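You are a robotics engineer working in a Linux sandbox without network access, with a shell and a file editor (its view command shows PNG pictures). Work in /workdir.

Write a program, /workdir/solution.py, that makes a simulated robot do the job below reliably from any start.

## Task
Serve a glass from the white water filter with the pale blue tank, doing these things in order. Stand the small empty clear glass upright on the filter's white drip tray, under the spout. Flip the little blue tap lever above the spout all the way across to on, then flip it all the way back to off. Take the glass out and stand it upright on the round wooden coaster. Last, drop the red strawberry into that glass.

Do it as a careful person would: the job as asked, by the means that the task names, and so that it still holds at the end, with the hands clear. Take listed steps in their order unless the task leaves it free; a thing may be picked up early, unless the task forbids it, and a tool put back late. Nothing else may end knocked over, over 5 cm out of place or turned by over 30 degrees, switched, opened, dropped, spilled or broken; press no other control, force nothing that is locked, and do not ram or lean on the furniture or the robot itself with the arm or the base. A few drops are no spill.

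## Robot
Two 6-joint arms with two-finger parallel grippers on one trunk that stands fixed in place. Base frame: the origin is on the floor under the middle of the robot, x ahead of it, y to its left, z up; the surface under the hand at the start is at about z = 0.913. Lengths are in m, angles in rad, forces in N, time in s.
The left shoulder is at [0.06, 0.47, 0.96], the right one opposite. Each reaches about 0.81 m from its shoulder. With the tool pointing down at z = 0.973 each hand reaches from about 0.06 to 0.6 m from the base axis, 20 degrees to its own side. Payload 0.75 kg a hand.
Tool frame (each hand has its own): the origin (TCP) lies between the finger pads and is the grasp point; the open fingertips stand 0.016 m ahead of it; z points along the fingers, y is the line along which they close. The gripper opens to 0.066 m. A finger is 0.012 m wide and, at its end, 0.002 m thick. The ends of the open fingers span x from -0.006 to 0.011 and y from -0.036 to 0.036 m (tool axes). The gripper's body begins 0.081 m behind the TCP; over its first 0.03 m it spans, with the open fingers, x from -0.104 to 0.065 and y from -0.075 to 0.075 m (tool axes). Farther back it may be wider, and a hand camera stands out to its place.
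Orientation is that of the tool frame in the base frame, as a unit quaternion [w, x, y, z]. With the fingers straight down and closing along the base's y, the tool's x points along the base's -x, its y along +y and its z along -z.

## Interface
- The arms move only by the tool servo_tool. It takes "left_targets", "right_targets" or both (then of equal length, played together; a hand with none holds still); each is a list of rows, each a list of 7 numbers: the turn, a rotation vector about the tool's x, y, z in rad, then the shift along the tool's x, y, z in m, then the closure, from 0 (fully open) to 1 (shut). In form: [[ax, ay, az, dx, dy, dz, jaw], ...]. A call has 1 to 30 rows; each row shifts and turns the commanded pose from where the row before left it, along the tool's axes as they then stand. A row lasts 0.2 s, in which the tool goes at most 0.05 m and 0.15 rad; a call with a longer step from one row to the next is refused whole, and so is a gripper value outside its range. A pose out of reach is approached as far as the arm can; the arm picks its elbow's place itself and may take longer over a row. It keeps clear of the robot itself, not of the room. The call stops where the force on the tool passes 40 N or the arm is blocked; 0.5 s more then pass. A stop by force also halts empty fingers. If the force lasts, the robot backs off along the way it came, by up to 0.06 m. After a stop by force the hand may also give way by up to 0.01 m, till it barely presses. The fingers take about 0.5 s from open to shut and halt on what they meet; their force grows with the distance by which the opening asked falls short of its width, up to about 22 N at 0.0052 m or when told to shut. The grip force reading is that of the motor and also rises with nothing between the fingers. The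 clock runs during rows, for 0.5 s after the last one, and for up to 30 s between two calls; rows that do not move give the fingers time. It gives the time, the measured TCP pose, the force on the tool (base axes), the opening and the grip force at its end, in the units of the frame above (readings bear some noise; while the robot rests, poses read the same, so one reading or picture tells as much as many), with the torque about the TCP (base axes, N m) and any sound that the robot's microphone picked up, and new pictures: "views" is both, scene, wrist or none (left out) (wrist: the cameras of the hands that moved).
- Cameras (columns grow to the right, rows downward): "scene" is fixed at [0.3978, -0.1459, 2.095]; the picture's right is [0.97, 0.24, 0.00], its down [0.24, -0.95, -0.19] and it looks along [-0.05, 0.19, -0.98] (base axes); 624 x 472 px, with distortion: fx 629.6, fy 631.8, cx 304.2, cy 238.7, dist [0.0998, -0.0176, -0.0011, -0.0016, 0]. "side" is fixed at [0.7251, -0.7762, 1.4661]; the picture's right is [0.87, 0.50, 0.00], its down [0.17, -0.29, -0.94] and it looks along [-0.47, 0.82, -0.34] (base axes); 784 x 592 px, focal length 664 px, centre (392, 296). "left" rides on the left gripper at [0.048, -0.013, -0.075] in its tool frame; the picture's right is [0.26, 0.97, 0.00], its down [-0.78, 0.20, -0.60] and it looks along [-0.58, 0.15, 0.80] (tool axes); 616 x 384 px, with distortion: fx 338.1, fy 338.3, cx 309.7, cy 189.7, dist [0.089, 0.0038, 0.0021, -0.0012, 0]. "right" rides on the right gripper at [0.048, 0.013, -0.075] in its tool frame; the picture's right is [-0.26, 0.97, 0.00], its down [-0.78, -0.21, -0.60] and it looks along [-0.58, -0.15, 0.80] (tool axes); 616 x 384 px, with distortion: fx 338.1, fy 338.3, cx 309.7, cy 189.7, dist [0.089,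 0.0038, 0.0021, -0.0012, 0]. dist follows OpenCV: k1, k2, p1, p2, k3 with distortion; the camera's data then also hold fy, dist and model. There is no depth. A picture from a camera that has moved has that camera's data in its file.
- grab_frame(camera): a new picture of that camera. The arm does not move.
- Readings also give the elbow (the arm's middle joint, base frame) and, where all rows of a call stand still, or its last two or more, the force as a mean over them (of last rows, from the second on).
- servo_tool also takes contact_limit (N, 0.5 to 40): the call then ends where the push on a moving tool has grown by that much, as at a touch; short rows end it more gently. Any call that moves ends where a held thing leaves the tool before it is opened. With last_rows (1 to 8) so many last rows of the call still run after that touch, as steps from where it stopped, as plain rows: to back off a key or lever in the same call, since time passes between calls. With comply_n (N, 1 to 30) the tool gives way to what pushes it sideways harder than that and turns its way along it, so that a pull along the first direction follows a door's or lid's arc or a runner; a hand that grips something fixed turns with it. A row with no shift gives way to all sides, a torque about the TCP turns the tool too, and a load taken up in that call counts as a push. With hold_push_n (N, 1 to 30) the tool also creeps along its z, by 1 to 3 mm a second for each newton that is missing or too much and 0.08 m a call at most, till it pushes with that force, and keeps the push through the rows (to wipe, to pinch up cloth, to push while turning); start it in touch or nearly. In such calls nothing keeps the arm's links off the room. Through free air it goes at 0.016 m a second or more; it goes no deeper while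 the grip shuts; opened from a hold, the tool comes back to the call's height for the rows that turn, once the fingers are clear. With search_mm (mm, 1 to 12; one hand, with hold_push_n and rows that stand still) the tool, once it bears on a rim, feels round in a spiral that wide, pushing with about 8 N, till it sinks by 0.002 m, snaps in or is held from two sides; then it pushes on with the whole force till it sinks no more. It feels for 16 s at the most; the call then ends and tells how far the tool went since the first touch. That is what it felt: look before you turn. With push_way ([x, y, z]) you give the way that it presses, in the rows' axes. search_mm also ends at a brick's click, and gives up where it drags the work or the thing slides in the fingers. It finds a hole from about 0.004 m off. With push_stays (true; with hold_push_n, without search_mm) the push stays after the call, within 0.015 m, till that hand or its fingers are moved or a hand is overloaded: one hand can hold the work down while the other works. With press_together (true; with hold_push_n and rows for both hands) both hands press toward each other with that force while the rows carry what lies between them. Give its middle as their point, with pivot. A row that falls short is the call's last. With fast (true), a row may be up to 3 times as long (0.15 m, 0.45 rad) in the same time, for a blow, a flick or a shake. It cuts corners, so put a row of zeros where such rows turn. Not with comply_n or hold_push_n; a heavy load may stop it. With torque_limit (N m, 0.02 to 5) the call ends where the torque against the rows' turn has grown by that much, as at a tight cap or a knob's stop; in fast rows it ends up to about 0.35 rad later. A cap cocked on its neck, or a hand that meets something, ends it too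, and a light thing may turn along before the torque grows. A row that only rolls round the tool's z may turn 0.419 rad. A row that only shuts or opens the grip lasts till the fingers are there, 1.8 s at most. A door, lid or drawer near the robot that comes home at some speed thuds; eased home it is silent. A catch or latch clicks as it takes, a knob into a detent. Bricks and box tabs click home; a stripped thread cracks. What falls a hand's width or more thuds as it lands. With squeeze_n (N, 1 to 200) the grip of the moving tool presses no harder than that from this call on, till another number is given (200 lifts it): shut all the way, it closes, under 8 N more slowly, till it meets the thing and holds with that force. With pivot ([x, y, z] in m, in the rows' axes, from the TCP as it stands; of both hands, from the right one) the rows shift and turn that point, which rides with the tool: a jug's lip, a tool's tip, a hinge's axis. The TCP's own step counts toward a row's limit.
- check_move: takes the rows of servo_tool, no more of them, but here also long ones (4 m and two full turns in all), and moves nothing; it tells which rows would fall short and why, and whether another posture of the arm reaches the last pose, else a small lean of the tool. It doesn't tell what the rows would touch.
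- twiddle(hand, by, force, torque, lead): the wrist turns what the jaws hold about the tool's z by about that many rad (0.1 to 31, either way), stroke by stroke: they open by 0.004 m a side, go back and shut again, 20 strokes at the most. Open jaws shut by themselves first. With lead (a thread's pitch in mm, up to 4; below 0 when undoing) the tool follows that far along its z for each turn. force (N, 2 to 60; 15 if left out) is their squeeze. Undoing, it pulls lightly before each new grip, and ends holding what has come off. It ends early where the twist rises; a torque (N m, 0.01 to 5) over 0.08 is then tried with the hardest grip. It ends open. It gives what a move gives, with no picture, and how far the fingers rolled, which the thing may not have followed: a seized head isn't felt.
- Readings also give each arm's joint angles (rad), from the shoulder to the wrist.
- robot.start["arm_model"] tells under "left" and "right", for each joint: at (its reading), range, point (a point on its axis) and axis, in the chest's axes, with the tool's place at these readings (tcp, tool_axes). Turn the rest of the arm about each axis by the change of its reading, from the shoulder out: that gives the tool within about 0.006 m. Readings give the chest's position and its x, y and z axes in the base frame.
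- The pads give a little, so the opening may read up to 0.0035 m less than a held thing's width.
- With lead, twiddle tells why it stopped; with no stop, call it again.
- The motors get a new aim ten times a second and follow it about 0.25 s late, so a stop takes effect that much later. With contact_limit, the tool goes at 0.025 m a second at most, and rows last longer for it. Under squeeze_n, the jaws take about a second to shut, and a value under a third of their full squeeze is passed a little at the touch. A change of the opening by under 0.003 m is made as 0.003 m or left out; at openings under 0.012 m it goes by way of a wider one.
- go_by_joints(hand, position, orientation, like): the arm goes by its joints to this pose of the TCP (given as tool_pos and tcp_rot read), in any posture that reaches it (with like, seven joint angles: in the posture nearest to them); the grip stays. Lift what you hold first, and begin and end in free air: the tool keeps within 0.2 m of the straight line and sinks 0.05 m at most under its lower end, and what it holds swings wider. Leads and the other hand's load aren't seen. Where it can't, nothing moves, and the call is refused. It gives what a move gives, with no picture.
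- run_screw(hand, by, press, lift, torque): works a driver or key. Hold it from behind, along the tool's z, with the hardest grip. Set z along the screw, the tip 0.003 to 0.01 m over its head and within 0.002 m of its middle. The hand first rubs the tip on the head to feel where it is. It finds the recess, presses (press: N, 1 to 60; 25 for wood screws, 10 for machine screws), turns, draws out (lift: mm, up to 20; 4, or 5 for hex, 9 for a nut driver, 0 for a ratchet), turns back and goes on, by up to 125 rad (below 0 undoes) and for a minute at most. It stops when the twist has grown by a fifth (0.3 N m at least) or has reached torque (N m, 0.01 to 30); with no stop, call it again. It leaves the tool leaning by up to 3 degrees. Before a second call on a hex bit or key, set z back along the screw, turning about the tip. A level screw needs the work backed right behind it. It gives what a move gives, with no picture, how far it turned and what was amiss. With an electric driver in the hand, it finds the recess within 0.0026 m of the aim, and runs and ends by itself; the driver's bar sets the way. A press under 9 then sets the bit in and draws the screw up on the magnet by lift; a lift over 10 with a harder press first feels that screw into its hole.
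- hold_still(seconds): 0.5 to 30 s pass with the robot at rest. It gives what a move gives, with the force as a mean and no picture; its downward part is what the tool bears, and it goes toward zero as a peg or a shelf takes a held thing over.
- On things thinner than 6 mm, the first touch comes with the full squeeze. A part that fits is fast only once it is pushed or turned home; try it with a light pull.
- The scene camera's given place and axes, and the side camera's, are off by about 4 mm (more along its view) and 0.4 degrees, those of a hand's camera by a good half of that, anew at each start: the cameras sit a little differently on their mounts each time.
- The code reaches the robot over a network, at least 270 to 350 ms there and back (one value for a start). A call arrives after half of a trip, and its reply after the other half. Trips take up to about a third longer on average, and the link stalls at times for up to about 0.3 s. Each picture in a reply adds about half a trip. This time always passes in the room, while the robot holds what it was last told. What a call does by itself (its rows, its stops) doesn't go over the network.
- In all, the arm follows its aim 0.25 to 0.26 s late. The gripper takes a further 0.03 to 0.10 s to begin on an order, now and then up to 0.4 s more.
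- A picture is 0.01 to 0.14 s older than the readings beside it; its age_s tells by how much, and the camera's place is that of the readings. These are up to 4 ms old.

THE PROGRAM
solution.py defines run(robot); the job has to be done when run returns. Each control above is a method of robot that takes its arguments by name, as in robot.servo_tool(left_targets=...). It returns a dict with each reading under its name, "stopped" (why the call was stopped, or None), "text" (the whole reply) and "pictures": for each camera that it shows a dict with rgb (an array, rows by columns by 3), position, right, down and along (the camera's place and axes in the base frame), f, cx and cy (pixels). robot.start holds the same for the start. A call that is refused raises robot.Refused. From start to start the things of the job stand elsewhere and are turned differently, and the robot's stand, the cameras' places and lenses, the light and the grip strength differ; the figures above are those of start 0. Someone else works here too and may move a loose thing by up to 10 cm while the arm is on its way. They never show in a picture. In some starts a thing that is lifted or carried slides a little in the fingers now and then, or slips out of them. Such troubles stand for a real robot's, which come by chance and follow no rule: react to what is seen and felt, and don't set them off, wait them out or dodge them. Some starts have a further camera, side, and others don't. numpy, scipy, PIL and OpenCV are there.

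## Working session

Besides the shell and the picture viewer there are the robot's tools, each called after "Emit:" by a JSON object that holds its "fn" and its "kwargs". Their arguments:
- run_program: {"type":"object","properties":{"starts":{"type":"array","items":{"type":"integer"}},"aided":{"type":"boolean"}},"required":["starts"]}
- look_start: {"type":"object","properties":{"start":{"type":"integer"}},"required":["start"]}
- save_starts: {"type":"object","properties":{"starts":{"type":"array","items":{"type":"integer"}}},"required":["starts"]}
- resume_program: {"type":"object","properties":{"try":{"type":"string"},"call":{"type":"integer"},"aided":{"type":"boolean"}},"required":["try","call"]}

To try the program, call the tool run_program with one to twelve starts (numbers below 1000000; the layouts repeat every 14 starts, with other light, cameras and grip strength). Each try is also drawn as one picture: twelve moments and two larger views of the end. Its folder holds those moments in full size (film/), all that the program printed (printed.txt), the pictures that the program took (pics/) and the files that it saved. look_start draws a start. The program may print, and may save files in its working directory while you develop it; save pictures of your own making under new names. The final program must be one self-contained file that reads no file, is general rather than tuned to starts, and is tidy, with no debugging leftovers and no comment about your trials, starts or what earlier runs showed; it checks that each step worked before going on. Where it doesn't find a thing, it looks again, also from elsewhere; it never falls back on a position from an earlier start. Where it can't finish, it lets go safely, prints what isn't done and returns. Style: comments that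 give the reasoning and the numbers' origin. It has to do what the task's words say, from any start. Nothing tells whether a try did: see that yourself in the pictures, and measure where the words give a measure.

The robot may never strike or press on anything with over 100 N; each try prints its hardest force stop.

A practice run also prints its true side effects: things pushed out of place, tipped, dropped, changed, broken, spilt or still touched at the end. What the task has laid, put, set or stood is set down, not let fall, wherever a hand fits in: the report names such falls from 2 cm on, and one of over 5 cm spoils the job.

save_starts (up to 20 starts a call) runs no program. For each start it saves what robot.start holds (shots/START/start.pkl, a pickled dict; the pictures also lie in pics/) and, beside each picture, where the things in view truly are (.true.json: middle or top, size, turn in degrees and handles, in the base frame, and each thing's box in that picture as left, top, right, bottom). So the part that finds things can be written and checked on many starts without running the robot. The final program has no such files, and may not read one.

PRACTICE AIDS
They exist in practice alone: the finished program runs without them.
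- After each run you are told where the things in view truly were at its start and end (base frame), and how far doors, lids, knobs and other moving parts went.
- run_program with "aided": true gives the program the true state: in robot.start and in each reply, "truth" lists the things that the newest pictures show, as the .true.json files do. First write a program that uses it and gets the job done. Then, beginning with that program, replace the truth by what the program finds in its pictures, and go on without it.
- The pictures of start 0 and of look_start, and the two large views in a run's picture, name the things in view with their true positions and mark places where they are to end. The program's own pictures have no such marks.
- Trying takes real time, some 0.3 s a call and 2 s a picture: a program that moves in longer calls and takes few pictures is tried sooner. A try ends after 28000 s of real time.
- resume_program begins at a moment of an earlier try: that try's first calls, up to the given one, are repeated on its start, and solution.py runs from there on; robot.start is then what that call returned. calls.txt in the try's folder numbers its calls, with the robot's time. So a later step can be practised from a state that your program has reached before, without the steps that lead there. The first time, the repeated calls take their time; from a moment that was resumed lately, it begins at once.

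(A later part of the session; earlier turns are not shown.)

```bash
cd /workdir; wc -l src/*.py dev/*.py; cat src/a_head.py src/b_view.py
```

```text
    93 src/a_head.py
   111 src/b_view.py
   175 src/c_find.py
    95 src/d_counter.py
   307 src/e_arm.py
   195 src/f_plan.py
   497 src/g_job.py
    14 dev/dev_list.py
    10 dev/dev_side.py
    24 dev/e1.py
    26 dev/e2.py
    22 dev/e3.py
     8 dev/fing.py
    23 dev/fing2.py
    51 dev/fing3.py
    34 dev/fit.py
    27 dev/fit2.py
     9 dev/g1.py
    23 dev/geo.py
    56 dev/lib0.py
    21 dev/logs.py
    11 dev/mont.py
    11 dev/see.py
     5 dev/shots.py
  1473 dev/sol.py
    14 dev/t_cal.py
    13 dev/t_co.py
    17 dev/t_lev.py
    21 dev/t_out.py
    18 dev/t_plan.py
    13 dev/t_rim.py
    24 dev/t_scene.py
    14 dev/t_scene2.py
    18 dev/t_scene3.py
    51 dev/trace.py
    82 dev/vis0.py
    44 dev/x0.py
    33 dev/x1.py
  3683 total
"""Serve a glass from the water filter, stand it on the coaster and drop the strawberry into it.

The joint readings can be two centimetres and several degrees off, while the open fingers clear
the glass by only 4 mm a side.  So every wrist picture is matched against the counter's pattern
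in the overhead picture.  That puts the hand and the things into one frame, and the hand is
steered in that frame.

The hands work rolled half a turn, wrist camera on top: it then looks down into the glass and
shows its rim as a clear ring, whether the glass is held or standing.

Lengths are in metres and angles in radians.
"""
import itertools

import cv2
import numpy as np
from scipy.optimize import least_squares, minimize
from scipy.spatial.transform import Rotation

DEG = np.pi / 180
UP = np.array([0.0, 0.0, 1.0])

# Sizes of the things.  The filter's are in its own frame: origin at the middle of the tray's
# grille, which is under the spout, and x from there towards the tank.
COUNTER_Z = 0.913
GLASS_R, GLASS_H, GLASS_WALL = 0.029, 0.085, 0.0025
COASTER_R, COASTER_Z = 0.048, COUNTER_Z + 0.006
BERRY_R, BERRY_H = 0.015, 0.034
TRAY_Z, TRAY_FRONT, TRAY_HALF, GRILLE_R = COUNTER_Z + 0.016, -0.072, 0.083, 0.050
SPOUT_TOP = COUNTER_Z + 0.170
FILTER_BOXES = {  # name: (low corner, high corner)
    "tray": ((TRAY_FRONT, -TRAY_HALF, COUNTER_Z), (0.213, TRAY_HALF, TRAY_Z)),
    "body": ((0.065, -0.077, TRAY_Z), (0.205, 0.077, SPOUT_TOP)),
    "tank": ((0.069, -0.066, SPOUT_TOP), (0.199, 0.066, SPOUT_TOP + 0.150)),
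    "spout": ((-0.016, -0.018, SPOUT_TOP - 0.028), (0.065, 0.018, SPOUT_TOP)),
    "nozzle": ((-0.007, -0.007, SPOUT_TOP - 0.040), (0.007, 0.007, SPOUT_TOP)),
    "lever": ((0.009, -0.005, SPOUT_TOP), (0.032, 0.005, SPOUT_TOP + 0.023)),
}
LEVER_PIVOT = np.array([0.020, 0.0, SPOUT_TOP])
LEVER_BOX = (-0.0035, -0.004, 0.004), (0.0035, 0.004, 0.023)  # its blue part, upright on the pivot
LEVER_LEANS = {"off": 19 * DEG, "half way": 0.0, "on": -19 * DEG}  # towards the tank


class Trouble(Exception):
    """A step did not work out; the text says what was seen."""


def rot_y(a):
    c, s = np.cos(a), np.sin(a)
    return np.array([[c, 0, s], [0, 1, 0], [-s, 0, c]])


def rot_z(a):
    c, s = np.cos(a), np.sin(a)
    return np.array([[c, -s, 0], [s, c, 0], [0, 0, 1]])


def turn(vector):
    return Rotation.from_rotvec(vector).as_matrix()


def turn_vector(matrix):
    return Rotation.from_matrix(matrix).as_rotvec()


def heading(yaw):
    return np.array([np.cos(yaw), np.sin(yaw), 0.0])


def at_height(point, z):
    return np.array([point[0], point[1], z])


def apart(a, b):
    """Distance between two points as seen from above."""
    return float(np.hypot(a[0] - b[0], a[1] - b[1]))


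def box_corners(low, high):
    return np.array(list(itertools.product(*zip(low, high))))


def ring(count):
    return np.array([heading(2 * np.pi * k / count) for k in range(count)])


def cylinder(foot, radius, height):
    return np.vstack([foot + ring(24) * radius + UP * z for z in (0, height)])


def ellipsoid(foot, radius, height):
    return np.vstack([foot + ring(12) * radius * np.cos(a) + UP * height * (1 + np.sin(a)) / 2
                      for a in np.linspace(-1.3, 1.3, 7)])


# ---------------------------------------------------------------------------------- pictures

class View:
    """A picture with its camera; the columns of `axes` are right, down and along."""

    def __init__(self, picture):
        self.rgb = np.ascontiguousarray(picture["rgb"])
        self.position = np.array(picture["position"], float)
        u, _, v = np.linalg.svd(np.array([picture[k] for k in ("right", "down", "along")]).T)
        self.axes = u @ v
        self.lens = np.array([[picture["f"], 0, picture["cx"]],
                              [0, picture.get("fy", picture["f"]), picture["cy"]], [0, 0, 1.0]])
        self.dist = np.array(picture.get("dist", np.zeros(5)), float)
        self.free = np.full(self.rgb.shape[:2], 255, np.uint8)  # 0 where the robot hides the room

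    def pixels(self, points):
        local = (np.asarray(points) - self.position) @ self.axes
        depth = np.maximum(local[..., 2], 1e-4)
        x, y = np.clip(local[..., 0] / depth, -3, 3), np.clip(local[..., 1] / depth, -3, 3)
        r2 = x * x + y * y
        k1, k2, p1, p2 = self.dist[:4]
        inside = np.minimum(r2, 1.6)  # the polynomial only holds up to the picture's corners
        gain = 1 + k1 * inside + k2 * inside ** 2
        u = x * gain + 2 * p1 * x * y + p2 * (r2 + 2 * x * x)
        v = y * gain + p1 * (r2 + 2 * y * y) + 2 * p2 * x * y
        return np.stack([u, v], -1) * np.diag(self.lens)[:2] + self.lens[:2, 2]

    def rays(self, pixels):
        flat = cv2.undistortPoints(np.array(pixels, float).reshape(-1, 1, 2), self.lens, self.dist)
        return np.c_[flat[:, 0], np.ones(len(flat))] @ self.axes.T

    def on_level(self, pixels, z):
        """Where the rays through these pixels meet the level z."""
        rays = self.rays(pixels)
        return self.position + rays * (z - self.position[2]) / rays[:, 2:]

    def sample(self, image, points):
        """Values of `image` at a two-dimensional array of points in the room; 0 outside it."""
        uv = self.pixels(points).astype(np.float32)
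        return cv2.remap(image, uv[..., 0], uv[..., 1], cv2.INTER_LINEAR)

    def pixel_size(self, point):
        return float(np.linalg.norm(point - self.position) / self.lens[0, 0])

    def hide(self, points, margin=0):
        """Mark the outline of these points in the room, widened by `margin` pixels, as hidden."""
        outline = cv2.convexHull(np.round(self.pixels(points)).astype(np.int32))
        cv2.fillConvexPoly(self.free, outline, 0)
        if margin:
            cv2.polylines(self.free, [outline], True, 0, 2 * margin)


class Grid:
    """A level raster over the counter; rows run along y and columns along x."""

    def __init__(self, low, high, step):
        self.low, self.step = np.array(low[:2], float), step
        self.x, self.y = np.meshgrid(np.arange(low[0], high[0], step),
                                     np.arange(low[1], high[1], step))

    @classmethod
    def around(cls, point, reach, step):
        return cls(np.array(point[:2]) - reach, np.array(point[:2]) + reach, step)

    def plan(self, view, z):
        """The picture as a map of the level z, and where that map is valid."""
        points = np.dstack([self.x, self.y, np.full_like(self.x, z)])
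        fine = self.step / (abs(view.position[2] - z) / view.lens[0, 0])
        rgb = blur(view.rgb, 0.45 * fine) if fine > 1.3 else view.rgb
        return view.sample(rgb, points).astype(np.float32), view.sample(view.free, points) > 250

    def distance(self, point):
        return np.hypot(self.x - point[0], self.y - point[1])

    def value(self, image, points):
        cell = np.round((points[..., :2] - self.low) / self.step).astype(int)
        return image[np.clip(cell[..., 1], 0, image.shape[0] - 1),
                     np.clip(cell[..., 0], 0, image.shape[1] - 1)]

    def peaks(self, score, z, count, spacing):
        """The best places of a score map, best first, as (score, point)."""
        score, found = score.copy(), []
        for _ in range(count):
            cell = np.unravel_index(score.argmax(), score.shape)
            point = np.array([self.x[cell], self.y[cell], z])
            found.append((float(score[cell]), point))
            score[self.distance(point) < spacing] = -np.inf
        return found

    def disc_mean(self, image, inner, outer):
        """The mean of `image` over a ring about each cell."""
        n = int(outer / self.step) + 1
        r = np.hypot(*np.mgrid[-n:n + 1, -n:n + 1]) * self.step
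        kernel = ((r >= inner) & (r <= outer)).astype(np.float32)
        return cv2.filter2D(image.astype(np.float32), -1, kernel / kernel.sum())


def blur(image, sigma):
    return cv2.GaussianBlur(image, (0, 0), sigma)


def ramp(value, low, high):
    """0 at `low`, 1 at `high` and straight between."""
    return np.clip((value - low) / (high - low), 0, 1)


def work_grid(step):
    """All of the counter that the hands can reach, with room for the outline of a thing."""
    return Grid((0.20, -0.66), (0.80, 0.66), step)
```

```bash
cd /workdir; cat src/c_find.py src/d_counter.py
```

```text
# ---------------------------------------------------------------------------------- finding things
# The colour tests use ratios of the channels, which hold up under a change of brightness.

def channels(rgb):
    return np.moveaxis(np.asarray(rgb, np.float32) + 4, -1, 0)


def redness(rgb):
    r, g, b = channels(rgb)
    return ramp(r / np.maximum(g, b), 1.5, 2.1) * ramp(g / b, 2.0, 1.5)  # orange has g >> b


def blueness(rgb):
    r, g, b = channels(rgb)
    return ramp(b / r, 1.25, 1.7) * ramp(b / g, 1.05, 1.2)


def woodiness(rgb):
    r, g, b = channels(rgb)
    return (ramp(r / b, 1.2, 1.4) * ramp(r / b, 3.4, 2.7) * ramp(r / g, 0.96, 1.0)
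            * ramp(r / g, 1.75, 1.55) * ramp(r, 70, 110))


def whiteness(rgb):
    r, g, b = channels(rgb)
    low, high = np.minimum(np.minimum(r, g), b), np.maximum(np.maximum(r, g), b)
    top = np.percentile(low, 98.5)
    return (ramp(low / top, 0.55, 0.75) * ramp(low / high, 0.68, 0.8)).astype(np.float32)


class Filter:
    """Where the water filter stands."""

    def __init__(self, x, y, yaw):
        self.origin, self.yaw, self.axes = np.array([x, y, 0.0]), yaw, rot_z(yaw)

    def to_room(self, points):
        return np.asarray(points) @ self.axes.T + self.origin

    def to_own(self, points):
        return (np.asarray(points) - self.origin) @ self.axes

    def corners(self, part):
        return self.to_room(box_corners(*FILTER_BOXES[part]))

    def lever(self, state):
        return self.to_room(box_corners(*LEVER_BOX) @ rot_y(LEVER_LEANS[state]).T + LEVER_PIVOT)


def tray_contrast(view, white, place, gap):
    """How much whiter it is just inside than just outside the tray's three free edges."""
    t = np.linspace(0.06, 0.94, 16)[:, None]
    near = [np.array([TRAY_FRONT, side * TRAY_HALF, 0]) for side in (-1, 1)]
    edges = [(near[0], near[1], (-1, 0, 0)), (near[0], near[0] + (0.12, 0, 0), (0, -1, 0)),
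             (near[1], near[1] + (0.12, 0, 0), (0, 1, 0))]
    eye, points = place.to_own(view.position), []
    for a, b, out in edges:
        # A wall that faces the camera is white too, down to where it curves into its shadow.
        line = a + t * (b - a) + UP * (COUNTER_Z + 0.005 if (eye - a) @ out > 0 else TRAY_Z)
        points.append([line - gap * np.array(out), line + gap * np.array(out)])
    inside, outside = view.sample(white, place.to_room(np.concatenate(points, 1)))
    return float(np.mean(inside - outside))


def find_filter(view):
    """The white tray with a blue lever and the tank where they belong, or None."""
    white, blue = whiteness(view.rgb), blur(blueness(view.rgb), 0.7)
    grid = work_grid(0.004)
    level = view.sample(white, np.dstack([grid.x, grid.y, np.full_like(grid.x, TRAY_Z)]))
    y, x = np.mgrid[-36:37, -36:37] * grid.step
    guesses = []
    for yaw in np.arange(-90, 91, 6) * DEG:
        along, across = x * np.cos(yaw) + y * np.sin(yaw), abs(y * np.cos(yaw) - x * np.sin(yaw))
        out = np.maximum(TRAY_FRONT - along, across - TRAY_HALF)
        inside, border = (out < 0) & (along < 0.05), (out > 0.004) & (out < 0.02) & (along < 0.05)
        score = cv2.filter2D(level, -1, np.float32(inside / inside.sum() - border / border.sum()))
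        guesses += [(s, p[0], p[1], yaw) for s, p in grid.peaks(score, 0, 2, 0.1)]
    lever = LEVER_PIVOT + np.mgrid[-0.008:0.014:0.002, -0.008:0.009:0.002, 0.012:0.013].T[0]
    best, best_score = None, 0.6
    for _, *pose in sorted(guesses, reverse=True)[:8]:
        for gap, size in ((0.006, 3.0), (0.003, 1.0)):
            soft = blur(white, 0.6 * gap / view.pixel_size(at_height(pose, TRAY_Z)))
            simplex = np.vstack([pose, pose + np.diag([0.002, 0.002, DEG]) * size])
            pose = minimize(lambda p: -tray_contrast(view, soft, Filter(*p), gap), pose,
                            method="Nelder-Mead",
                            options={"initial_simplex": simplex, "xatol": 2e-4, "fatol": 1e-3}).x
        place = Filter(*pose)
        score = tray_contrast(view, white, place, 0.005)
        score *= 0.5 + 0.5 * ramp(view.sample(blue, place.to_room(lever)).max(), 0.05, 0.3)
        if score > best_score:
            best, best_score = place, score
    return best


def find_outline(view, colour, outline, near, reach, step, count=1):
    """Places within `reach` of `near` where a patch of this colour has the shape of a convex thing.

    `outline` holds points round the thing as it would stand at `near`.  Only a band of 7 mm on
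    either side of its edge counts, so something may stand on the thing.  The result is a list of
    (share in which patch and shape agree, place), best first."""
    z = outline[:, 2].mean()
    shape = view.on_level(view.pixels(outline), z)[:, :2] - near[:2]
    band = 0.007 / step
    half = int(abs(shape).max() / step + band) + 2
    filled = np.zeros((2 * half + 1,) * 2, np.uint8)
    cv2.fillConvexPoly(filled, cv2.convexHull(np.int32((shape / step + half) * 16)), 1, shift=4)
    depth = distance_to(filled == 0, 1) - distance_to(filled > 0, 1)
    inside = np.float32(ramp(depth, 0, 2) * (depth <= band + 1))  # filling adds half a cell
    around = np.float32(ramp(depth, 2, 0) * (depth >= -band))
    grid = Grid.around(near, reach + half * step, step)
    rgb, valid = grid.plan(view, z)
    patch = np.float32(colour(rgb) * valid)
    # A shape has to show by half to count in full.
    seen = np.maximum(cv2.filter2D(np.float32(valid), -1, inside), inside.sum() / 2)
    score = cv2.filter2D(patch, -1, inside) / (seen + cv2.filter2D(patch, -1, around))
    return grid.peaks(score * (grid.distance(near) <= reach), near[2], count, half * step)


def roundness(view, middle, radius):
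    """From 0 to 1: how even in colour a disc is, and how much of its edge shows."""
    radii = np.array([0.25 * radius, 0.5 * radius, radius - 0.004, radius + 0.004])
    tones = view.sample(np.log(np.float32(view.rgb) + 10), middle + radii[:, None, None] * ring(36))
    off = np.linalg.norm(tones - np.median(tones[:3], axis=(0, 1)), axis=2)
    return ramp(off[:3].mean(), 0.7, 0.35) * (0.4 + 0.6 * np.mean(off[3] - off[2] > 0.25))


def ring_scores(view, grid, z, radius=GLASS_R - GLASS_WALL / 2):
    """For each cell, how much of a thin dark or glinting ring of this radius lies round it."""
    rgb, valid = grid.plan(view, z)
    grey = np.log(rgb.mean(2) + 10)
    size = view.pixel_size(np.array([grid.x.mean(), grid.y.mean(), z]))
    gap = max(GLASS_WALL, 1.3 * size) / grid.step
    grey = blur(grey, max(0.5, 0.0005 / grid.step))
    valid = np.float32(valid)

    def shifted(image, offset):
        return cv2.warpAffine(image, np.float32([[1, 0, -offset[0]], [0, 1, -offset[1]]]),
                              image.shape[::-1])

    total, seen = np.zeros_like(grey), np.zeros_like(grey)
    for angle in np.arange(24) * np.pi / 24:
        way = heading(angle)[:2]
        one, other = shifted(grey, gap * way), shifted(grey, -gap * way)
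        line = np.tanh(np.maximum(np.minimum(one, other) - grey, 0) / 0.06)
        line += 0.5 * np.tanh(np.maximum(grey - np.maximum(one, other) - 0.2, 0) / 0.1)
        clear = np.float32(shifted(valid, gap * way) * shifted(valid, -gap * way) > 0.99)
        for side in (-1, 1):
            offset = side * way * radius / grid.step
            total += shifted(line * clear, offset)
            seen += shifted(clear, offset)
    return total / np.maximum(seen, 36)  # a ring has to show three quarters to count in full


def fit_rim(view, middle, drop):
    """The rim's middle from its inner and outer edge, if it lies near `middle` or up to `drop` lower.

    Gives (share of the edges that show, middle).  The rim mirrors the room and is dark in some
    stretches and bright in others, so edges count either way round."""
    spokes = ring(60)
    grey = np.log(np.float32(view.rgb).mean(2) + 10)
    size = view.pixel_size(middle)
    for offsets, gap in ((np.mgrid[-4:4.1:0.8, -4:4.1:0.8, -4 - drop * 1000:4.1], 0.0005),
                         (np.mgrid[-1.2:1.3:0.3, -1.2:1.3:0.3, -1.6:1.7:0.4], 0.0003)):
        gap = max(gap, size)
        radii = np.add.outer([GLASS_R, GLASS_R - GLASS_WALL], [gap, -gap]).ravel()
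        places = middle + offsets.reshape(3, -1).T / 1000
        points = places[:, None] + (radii[:, None, None] * spokes).reshape(-1, 3)
        tones = view.sample(blur(grey, max(0.6 * gap / size, 1.0)), points).reshape(len(places), 2, 2, -1)
        clear = (view.sample(view.free, points).reshape(tones.shape) > 250).all((1, 2))
        edges = np.sqrt(np.tanh(abs(tones[:, :, 0] - tones[:, :, 1]) / 0.15).prod(1))
        score = (edges * clear).sum(1) / np.maximum(clear.sum(1), len(spokes) / 2)
        middle = places[score.argmax()]
    return float(score.max()), middle


# ---------------------------------------------------------------------------------- the counter

def pattern(rgb, valid):
    """The counter's pattern without the light on it: local contrasts of brightness and hue."""
    r, g, b = np.moveaxis(np.log(rgb + 12), -1, 0)
    weight = np.float32(valid)
    tones = np.dstack([(r + g + b) / 3, r - b, 1.5 * g - 0.75 * (r + b)]) * weight[..., None]
    mean = blur(tones, 9) / (blur(weight, 9)[..., None] + 1e-4)
    return np.clip(tones - mean, -0.4, 0.4) * weight[..., None]


def open_up(mask, cells):
    kernel = cv2.getStructuringElement(cv2.MORPH_ELLIPSE, (cells, cells))
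    return cv2.morphologyEx(np.uint8(mask), cv2.MORPH_OPEN, kernel) > 0


def distance_to(mask, step):
    return cv2.distanceTransform(np.uint8(~mask), cv2.DIST_L2, 5) * step


class Counter:
    """The overhead picture as a map: the pattern to steer by, and where other things stand."""

    def __init__(self, view, outlines):
        """`outlines` are point sets round the things that are known and handled by name."""
        self.grid = grid = Grid((0.14, -0.72), (0.90, 0.72), 0.002)
        rgb, in_picture = grid.plan(view, COUNTER_Z)
        for outline in outlines:
            view.hide(outline, 2)
        self.valid = grid.plan(view, COUNTER_Z)[1]
        self.pattern = pattern(rgb, self.valid)

        # Whatever differs much from the counter's colour round about is something else.
        smooth = np.uint8(blur(rgb, 1.5))
        usual = smooth.copy()
        middle = self.valid & (abs(grid.x - 0.45) < 0.15) & (abs(grid.y) < 0.3)
        usual[~self.valid | (abs(grid.x - 0.47) > 0.2)] = np.median(smooth[middle], axis=0)
        tones = np.log(smooth + 10.0) - np.log(cv2.medianBlur(usual, 121) + 10.0)
        foreign = open_up(self.valid & ((np.ptp(tones, axis=2) > 0.35) | (tones.mean(2) > 0.35)), 4)

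        # Patches that reach back to the robot are the floor beyond the counter's edge.  The others
        # are filled in, for jugs and cups show as rings.  What is under 56 mm across is a coloured
        # tile, a stain or too low to matter.
        floor, clutter = np.zeros((2, *foreign.shape), np.uint8)
        for outline in cv2.findContours(np.uint8(foreign), cv2.RETR_EXTERNAL,
                                        cv2.CHAIN_APPROX_SIMPLE)[0]:
            if grid.low[0] + outline[..., 0].min() * grid.step < 0.23:
                cv2.fillPoly(floor, [outline], 1)
            elif cv2.contourArea(outline) * grid.step ** 2 < 0.02:
                cv2.fillConvexPoly(clutter, cv2.convexHull(outline), 1)
            else:
                cv2.fillPoly(clutter, [outline], 1)
        self.clutter_gap = distance_to(open_up(clutter, 28), grid.step)
        self.edge_gap = distance_to((floor > 0) | ~in_picture, grid.step)

    def matches(self, view, slack, half):
        """Pairs of points (as the view places a patch, as the map has it), within `slack` cells."""
        height = view.position[2] - COUNTER_Z
        reach = max(2.2 * height, 0.3)  # farther out the counter is seen too much from the side
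        grid, margin = self.grid, half + slack
        low = np.maximum(np.round((view.position[:2] - reach - grid.low) / grid.step), 0).astype(int)
        size = int(2 * reach / grid.step)
        cells = np.s_[low[1]:low[1] + size, low[0]:low[0] + size]
        known, known_valid = self.pattern[cells], self.valid[cells]
        if min(known_valid.shape) <= 2 * margin:
            return np.zeros((0, 4))
        part = Grid(grid.low + low * grid.step, grid.low, grid.step)
        part.x, part.y = grid.x[cells], grid.y[cells]
        rgb, valid = part.plan(view, COUNTER_Z)
        valid &= (part.distance(view.position) < reach)
        seen = pattern(rgb, valid)
        cover = cv2.blur(np.float32(valid & known_valid), (2 * half + 1,) * 2)
        stride = int(np.clip(np.sqrt(np.count_nonzero(cover > 0.75) / 150), 4, 14))
        pairs = []
        for i in range(margin, valid.shape[0] - margin, stride):
            for j in range(margin, valid.shape[1] - margin, stride):
                if cover[i, j] < 0.75:
                    continue
                fit = cv2.matchTemplate(
                    known[i - margin:i + margin + 1, j - margin:j + margin + 1],
                    seen[i - half:i + half + 1, j - half:j + half + 1], cv2.TM_CCOEFF_NORMED)
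                a, b = np.unravel_index(fit.argmax(), fit.shape)
                if fit[a, b] > 0.4 and 0 < a < 2 * slack and 0 < b < 2 * slack:
                    shift = np.array([b + vertex(*fit[a, b - 1:b + 2]),
                                      a + vertex(*fit[a - 1:a + 2, b])]) - slack
                    here = np.array([part.x[i, j], part.y[i, j]])
                    pairs.append([*here, *(here + shift * grid.step)])
        return np.array(pairs).reshape(-1, 4)


def vertex(before, peak, after):
    """Where the parabola through three values has its top, counted from the middle one."""
    return 0.5 * (before - after) / (before - 2 * peak + after - 1e-9)
```

```bash
cd /workdir; cat src/e_arm.py
```

```text
# ---------------------------------------------------------------------------------- the arms

# Link sizes as robot.start["arm_model"] gives them; the upper arm leans forward at angle zero.
UPPER_ARM, UPPER_LEAN, FOREARM, WRIST_TO_TCP = 0.3058, 0.1962, 0.300, 0.1997

# Straight edges of the open finger on the tool's +y side, as pairs of ends in the tool frame.
FINGER_EDGES = np.array([
    [[9.9, 35.6, 10.4], [17.0, 49.3, -23.3]], [[8.9, 31.9, 12.8], [0.7, 31.6, 12.3]],
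    [[0.5, 30.9, 7.3], [-32.5, 47.7, -29.7]], [[4.8, 34.1, -9.7], [11.7, 37.9, -45.6]],
    [[2.0, 34.2, -8.7], [-9.1, 37.1, -39.6]], [[10.4, 33.0, 7.8], [19.0, 37.7, -37.0]]]) / 1000
MIRROR = np.array([1, -1, 1])
OPEN_WIDTH = 0.066


def aim(yaw, dip):
    """Tool axes with the fingers towards `yaw`, `dip` below level, and the camera on top."""
    return rot_z(yaw) @ rot_y(np.pi / 2 + dip) @ rot_z(np.pi)


class Arm:
    """Kinematics of one arm, with joint angles signed as those of the right one."""

    def __init__(self, side, start):
        model = start["arm_model"][side]
        self.side = side
        self.shoulder = np.array(start["chest position"]) + model["point"][1]
        self.signs = np.array([-1, 1, 1, -1, 1, -1]) if side == "left" else np.ones(6)
        self.limits = np.delete(np.array(model["range"]), 2, axis=0)

    def elbow(self, joints):
        return self.shoulder + (rot_z(joints[0]) @ rot_y(joints[1] + UPPER_LEAN))[:, 2] * UPPER_ARM

    def pose(self, joints):
        forearm = rot_z(joints[0]) @ rot_y(joints[1] + joints[2])
        axes = forearm @ rot_z(joints[3]) @ rot_y(joints[4]) @ rot_z(joints[5])
        return axes, self.elbow(joints) + forearm[:, 2] * FOREARM + axes[:, 2] * WRIST_TO_TCP

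    def joints(self, axes, position):
        """Angles with the elbow up and the wrist bent forward, for one pose or an array of them.

        A pose out of reach gives the stretched arm."""
        x, y, z = np.moveaxis(position - axes[..., 2] * WRIST_TO_TCP - self.shoulder, -1, 0)
        span = np.minimum(np.sqrt(x * x + y * y + z * z), UPPER_ARM + FOREARM - 1e-6)
        waist, slope = np.arctan2(y, x), np.arctan2(np.hypot(x, y), z)
        upper = slope - np.arccos((UPPER_ARM ** 2 + span ** 2 - FOREARM ** 2) / (2 * UPPER_ARM * span))
        fore = slope + np.arccos((FOREARM ** 2 + span ** 2 - UPPER_ARM ** 2) / (2 * FOREARM * span))
        forearm = Rotation.from_euler("ZY", np.stack([waist, fore], -1)).as_matrix()
        m = np.swapaxes(forearm, -1, -2) @ axes
        return np.stack([waist, upper - UPPER_LEAN, fore - upper + UPPER_LEAN,
                         np.arctan2(m[..., 1, 2], m[..., 0, 2]), np.arccos(np.clip(m[..., 2, 2], -1, 1)),
                         np.arctan2(m[..., 2, 1], -m[..., 2, 0])], -1)

    def strain(self, joints):
        """A cost for awkward postures; infinite for those that are not to be used.

        With the elbow nearly straight, the joints' friction alone reads as almost the 40 N that
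        stop a move.  With the wrist nearly straight, its two rolls race."""
        room = np.minimum(joints - self.limits[:, 0], self.limits[:, 1] - joints).min(-1)
        elbow, wrist = joints[..., 2], joints[..., 4]
        cost = (4 * ramp(elbow, 62 * DEG, 40 * DEG) ** 2 + 2 * ramp(wrist, 35 * DEG, 12 * DEG) ** 2
                + 2 * ramp(room, 30 * DEG, 8 * DEG) ** 2 + 2 * ramp(elbow, 135 * DEG, 155 * DEG) ** 2)
        unfit = (room < 8 * DEG) | (elbow < 40 * DEG) | (elbow > 155 * DEG) | (wrist < 12 * DEG)
        return np.where(unfit, np.inf, cost)

    def lag(self, joints):
        """Reading minus command of each joint while it turns the minus way and the plus way.

        Shoulder and elbow lag only while they lift, the shoulder more the farther out it holds
        the arm; the others lag a little both ways."""
        out = apart(self.pose(joints)[1], self.shoulder)
        return np.array([[0.15, 0.3 + 3.4 * out, 1.1, 0.2, 0.2, 0.2],
                         [-0.15, 0.05, -0.1, -0.2, -0.2, -0.2]]) * DEG


def between(a, b, step=0.012, angle=0.05):
    """Evenly spaced poses from a (left out) to b."""
    swing = turn_vector(b[0] @ a[0].T)
    count = int(max(np.linalg.norm(b[1] - a[1]) / step, np.linalg.norm(swing) / angle) + 1)
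    return [(turn(swing * t) @ a[0], a[1] + (b[1] - a[1]) * t)
            for t in np.arange(1, count + 1) / count]


def camera_error(view):
    """Shift and turn of a wrist camera on its mount, from where its picture shows the open fingers.

    `view` is placed in the tool frame.  The mount can be off by more than the room beside the glass."""
    grey = np.log(blur(np.float32(view.rgb), 1.0) + 10).mean(2)
    slope = np.dstack([cv2.Sobel(grey, -1, 1, 0), cv2.Sobel(grey, -1, 0, 1)]) / 8
    edges = np.concatenate([FINGER_EDGES, FINGER_EDGES * MIRROR])
    points = np.linspace(edges[:, 0], edges[:, 1], 24, axis=1)
    ends = view.pixels(edges)
    normals = (ends[:, 1] - ends[:, 0])[:, ::-1] * (1, -1)
    normals /= np.linalg.norm(normals, axis=1, keepdims=True)

    # Roughly: the shift, out to five times its usual size, at which most edges show.
    shifts = np.mgrid[-10:10.1, -8:8.1:0.8, -10:10.1].reshape(3, -1).T / 1000
    found = view.sample(blur(slope, 1.2), points[:, ::2].reshape(-1, 3) - shifts[:, None])
    contrast = np.einsum("seki,ei->se", found.reshape(len(shifts), len(edges), 12, 2), normals) / 12
    error = np.r_[shifts[np.tanh(abs(contrast) / 0.02).sum(1).argmax()], 0, 0, 0]

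    # Finely: where the edges truly lie in the picture, in three stretches each.
    position, axes = view.position, view.axes
    view.position = position + error[:3]
    offsets, owners, pixels = np.arange(-4, 4.1, 0.5), [], []
    for edge, line in enumerate(view.pixels(points)):
        for stretch in np.split(line, 3):
            uv = np.float32(stretch[:, None] + offsets[:, None] * normals[edge])
            across = cv2.remap(slope, uv[..., 0], uv[..., 1], cv2.INTER_LINEAR) @ normals[edge]
            strength = abs(across.mean(0))
            k = strength.argmax()
            if 0 < k < len(offsets) - 1 and strength[k] > 0.012:
                owners.append(edge)
                pixels.append(stretch[4] + normals[edge] * (offsets[k] + vertex(*strength[k - 1:k + 2]) / 2))
    view.position = position
    if len(pixels) < 18:
        return None
    rays = view.rays(pixels)

    def misfit(e):
        planes = np.cross(*np.moveaxis(edges[owners] - position - e[:3], 1, 0))
        off = (planes * (rays @ turn(e[3:]).T)).sum(1) / np.linalg.norm(planes, axis=1)
        return np.r_[off * view.lens[0, 0] / 0.5, e[:3] / 0.003, e[3:] / 0.003]

    fit = least_squares(misfit, error, loss="soft_l1", x_scale=0.002)
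    return (turn(fit.x[3:]) @ axes, position + fit.x[:3]) if np.median(abs(fit.fun)) < 1.5 else None


class Hand(Arm):
    """An arm as it is driven: poses given to it and told by it are true ones, in the map's frame."""

    def __init__(self, robot, side):
        super().__init__(side, robot.start)
        self.robot, self.reply = robot, robot.start
        self.command = self.read_pose()
        self.home = self.read_joints()
        self.jaw = 0.0
        self.lag_bias = np.zeros((2, 6))
        self.error = np.zeros(6)  # true minus read: the turn about the tool's axes, then the shift
        self.error_known_at = None  # the joint angles at the last match with the map
        self.mount = None
        self.calibrate(robot.start["pictures"][side])

    def read_pose(self):
        w, x, y, z = self.reply[self.side + "_tcp_rot"]
        return Rotation.from_quat([x, y, z, w]).as_matrix(), np.array(self.reply[self.side + "_tool_pos"])

    def read_joints(self):
        return np.delete(self.reply[self.side + "_joint angles"], 2) * self.signs

    def width(self):
        return self.reply[self.side + "_width"]

    def true_pose(self, error=None):
        error = self.error if error is None else error
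        axes, position = self.read_pose()
        return axes @ turn(error[:3]), position + error[3:]

    def calibrate(self, picture):
        view = View(picture)
        axes, position = self.read_pose()
        view.axes, view.position = axes.T @ view.axes, axes.T @ (view.position - position)
        measured = camera_error(view)
        self.calibrated = measured is not None
        self.mount = measured or (view.axes, view.position)

    # ------------------------------------------------------------------------------ moving

    def joints_for(self, axes, position):
        """The joint readings at which the hand truly has this pose."""
        return self.joints(axes @ turn(self.error[:3]).T, position - self.error[3:])

    def check_stop(self):
        if self.reply["stopped"]:
            self.command = self.read_pose()
            raise Trouble(self.reply["stopped"])

    def swing(self, joints):
        """Go to a posture by the joints; for long ways and big turns of the wrist, in free air."""
        axes, position = self.pose(joints)
        x, y, z, w = Rotation.from_matrix(axes).as_quat()
        try:
            self.reply = self.robot.go_by_joints(
                hand=self.side, position=position.tolist(), orientation=[w, x, y, z],
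                like=np.insert(joints * self.signs, 2, 0).tolist())
        except self.robot.Refused as refusal:
            raise Trouble(str(refusal)) from refusal
        self.command, self.error_known_at = (axes, position), None
        self.check_stop()

    def commands_along(self, poses):
        """Commands that take the true hand through the poses, the joints' lag allowed for."""
        joints = self.read_joints()
        lag = joints - self.joints(*self.command)
        turned, way, commands = np.zeros(6), np.zeros(6), []
        for pose in poses:
            target = self.joints_for(*pose)
            step, joints = target - joints, target
            turned = np.where(step * way < 0, 0, turned) + abs(step)
            way = np.where(step == 0, way, np.sign(step))
            minus, plus = self.lag(joints) + self.lag_bias
            # A joint that is to stay within a fifth of a degree is left stuck where it is.
            lag += ramp(turned, 0.05 * DEG, 0.2 * DEG) * (np.where(way > 0, plus, minus) - lag)
            commands.append(self.pose(joints - lag))
        return commands, way * (turned > 0.6 * DEG)

    def send(self, commands, look, **options):
        """Play commanded poses, one a row."""
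        rows = []
        for command in commands:
            for axes, position in between(self.command, command, 0.045, 0.14):
                before, origin = self.command
                rows.append([*turn_vector(before.T @ axes).tolist(),
                             *(before.T @ (position - origin)).tolist(), self.jaw])
                self.command = axes, position
        for first in range(0, len(rows), 30):
            views = "wrist" if look and first + 30 >= len(rows) else "none"
            self.reply = self.robot.servo_tool(**{self.side + "_targets": rows[first:first + 30]},
                                               views=views, **options)
            self.check_stop()

    def move(self, *poses, step=0.012, look=True, in_air=True):
        """Move along straight lines through true poses, `step` a row."""
        stations = [self.true_pose(), *poses]
        path = [p for a, b in zip(stations, stations[1:]) for p in between(a, b, step, 5 * step)]
        commands, ways = self.commands_along(path)
        self.send(commands, look)
        if in_air:  # joints that have just been turning show their lag under the present load
            joints = self.read_joints()
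            extra = joints - self.joints(*self.command) - self.lag(joints)
            self.lag_bias += 0.5 * np.array([ways < 0, ways > 0]) * (
                np.clip(extra, -DEG, DEG) - self.lag_bias)

    def set_fingers(self, width, squeeze=200, look=False):
        """Open or close to this width, pressing with `squeeze` newtons at most (200: no limit)."""
        self.jaw = float(1 - width / OPEN_WIDTH)
        self.send([self.command], look, squeeze_n=squeeze)

    # ------------------------------------------------------------------------------ seeing

    def place_camera(self, view, error):
        axes, position = self.true_pose(error)
        view.axes, view.position = axes @ self.mount[0], position + axes @ self.mount[1]

    def finger_outlines(self):
        """Corner points of each finger and of the carriage that it sits on, in the tool frame."""
        finger = [[11, 32, 15], [11, 37, 15], [-2, 31, 15], [-3, 36, 14], [19, 37, -40],
                  [19, 52, -26], [-36, 48, -32], [-30, 40, -45], [-20, 66, -30]]
        carriage = [[17, 42, -28], [17, 110, -30], [-40, 110, -30], [-40, 46, -36], [20, 42, -50]]
        shift = np.array([0, (self.width() - OPEN_WIDTH) / 2, 0])
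        return [(np.array(part) / 1000 + shift) * side
                for part in (finger, carriage) for side in (1, MIRROR)]

    def look(self, counter, outlines=()):
        """The newest wrist picture, truly placed; `outlines` are things that hide the counter."""
        picture = self.reply["pictures"].pop(self.side, None)
        picture = picture or self.robot.grab_frame(camera=self.side)["pictures"][self.side]
        if not self.calibrated and self.jaw == 0:
            self.calibrate(picture)
        view = View(picture)
        view.axes, view.position = self.mount
        for outline in self.finger_outlines():
            view.hide(outline, 3)
        joints = self.read_joints()
        near = self.error_known_at is not None and abs(joints - self.error_known_at).max() < 0.6
        error = self.match(view, counter, outlines, wide=False) if near else None
        error = self.match(view, counter, outlines, wide=True) if error is None else error
        view.matched = error is not None
        if view.matched:
            self.error, self.error_known_at = error, joints
        self.place_camera(view, self.error)
        return view

    def match(self, view, counter, outlines, wide):
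        """The reading's error at which the picture lies on the map, or None if it won't.

        A wide search allows for the whole error of the readings; a narrow one for its change in a
        move, and stays under half a tile so that it cannot slip to the next one."""
        error, fingers = self.error, view.free
        doubt = np.repeat([5 * DEG, 0.015] if wide else [1.2 * DEG, 0.004], 3)
        for slack, half in ((24, 17), (5, 12), (3, 12)) if wide else ((5, 11), (3, 11)):
            self.place_camera(view, error)
            view.free = fingers.copy()
            for outline in outlines:
                view.hide(outline, 4)
            pairs = counter.matches(view, slack, half)
            view.free = fingers
            if len(pairs) >= 10 and slack > 5:
                agree = cv2.findHomography(pairs[:, :2], pairs[:, 2:], cv2.RANSAC, 0.003)[1]
                pairs = pairs[agree.ravel() > 0]
            if len(pairs) < 10:
                return None
            pixels = view.pixels(np.c_[pairs[:, :2], np.full(len(pairs), COUNTER_Z)])

            def misfit(e):
                self.place_camera(view, e)
                off = (view.on_level(pixels, COUNTER_Z)[:, :2] - pairs[:, 2:]).ravel() / 0.001
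                # Patches overlap about ninefold, so each counts a third as much as it seems to.
                return np.r_[np.sign(off) * np.sqrt(np.log1p(off ** 2)) / 2, (e - self.error) / doubt]

            error = least_squares(misfit, error, x_scale=doubt).x
            self.place_camera(view, error)
            good = np.linalg.norm(view.on_level(pixels, COUNTER_Z)[:, :2] - pairs[:, 2:], axis=1) < 0.0013
        trusted = good.sum() >= (25 if wide else 12) and good.mean() > 0.5
        plausible = np.linalg.norm(error[:3]) < 14 * DEG and np.linalg.norm(error[3:]) < 0.055
        return error if trusted and plausible else None
```

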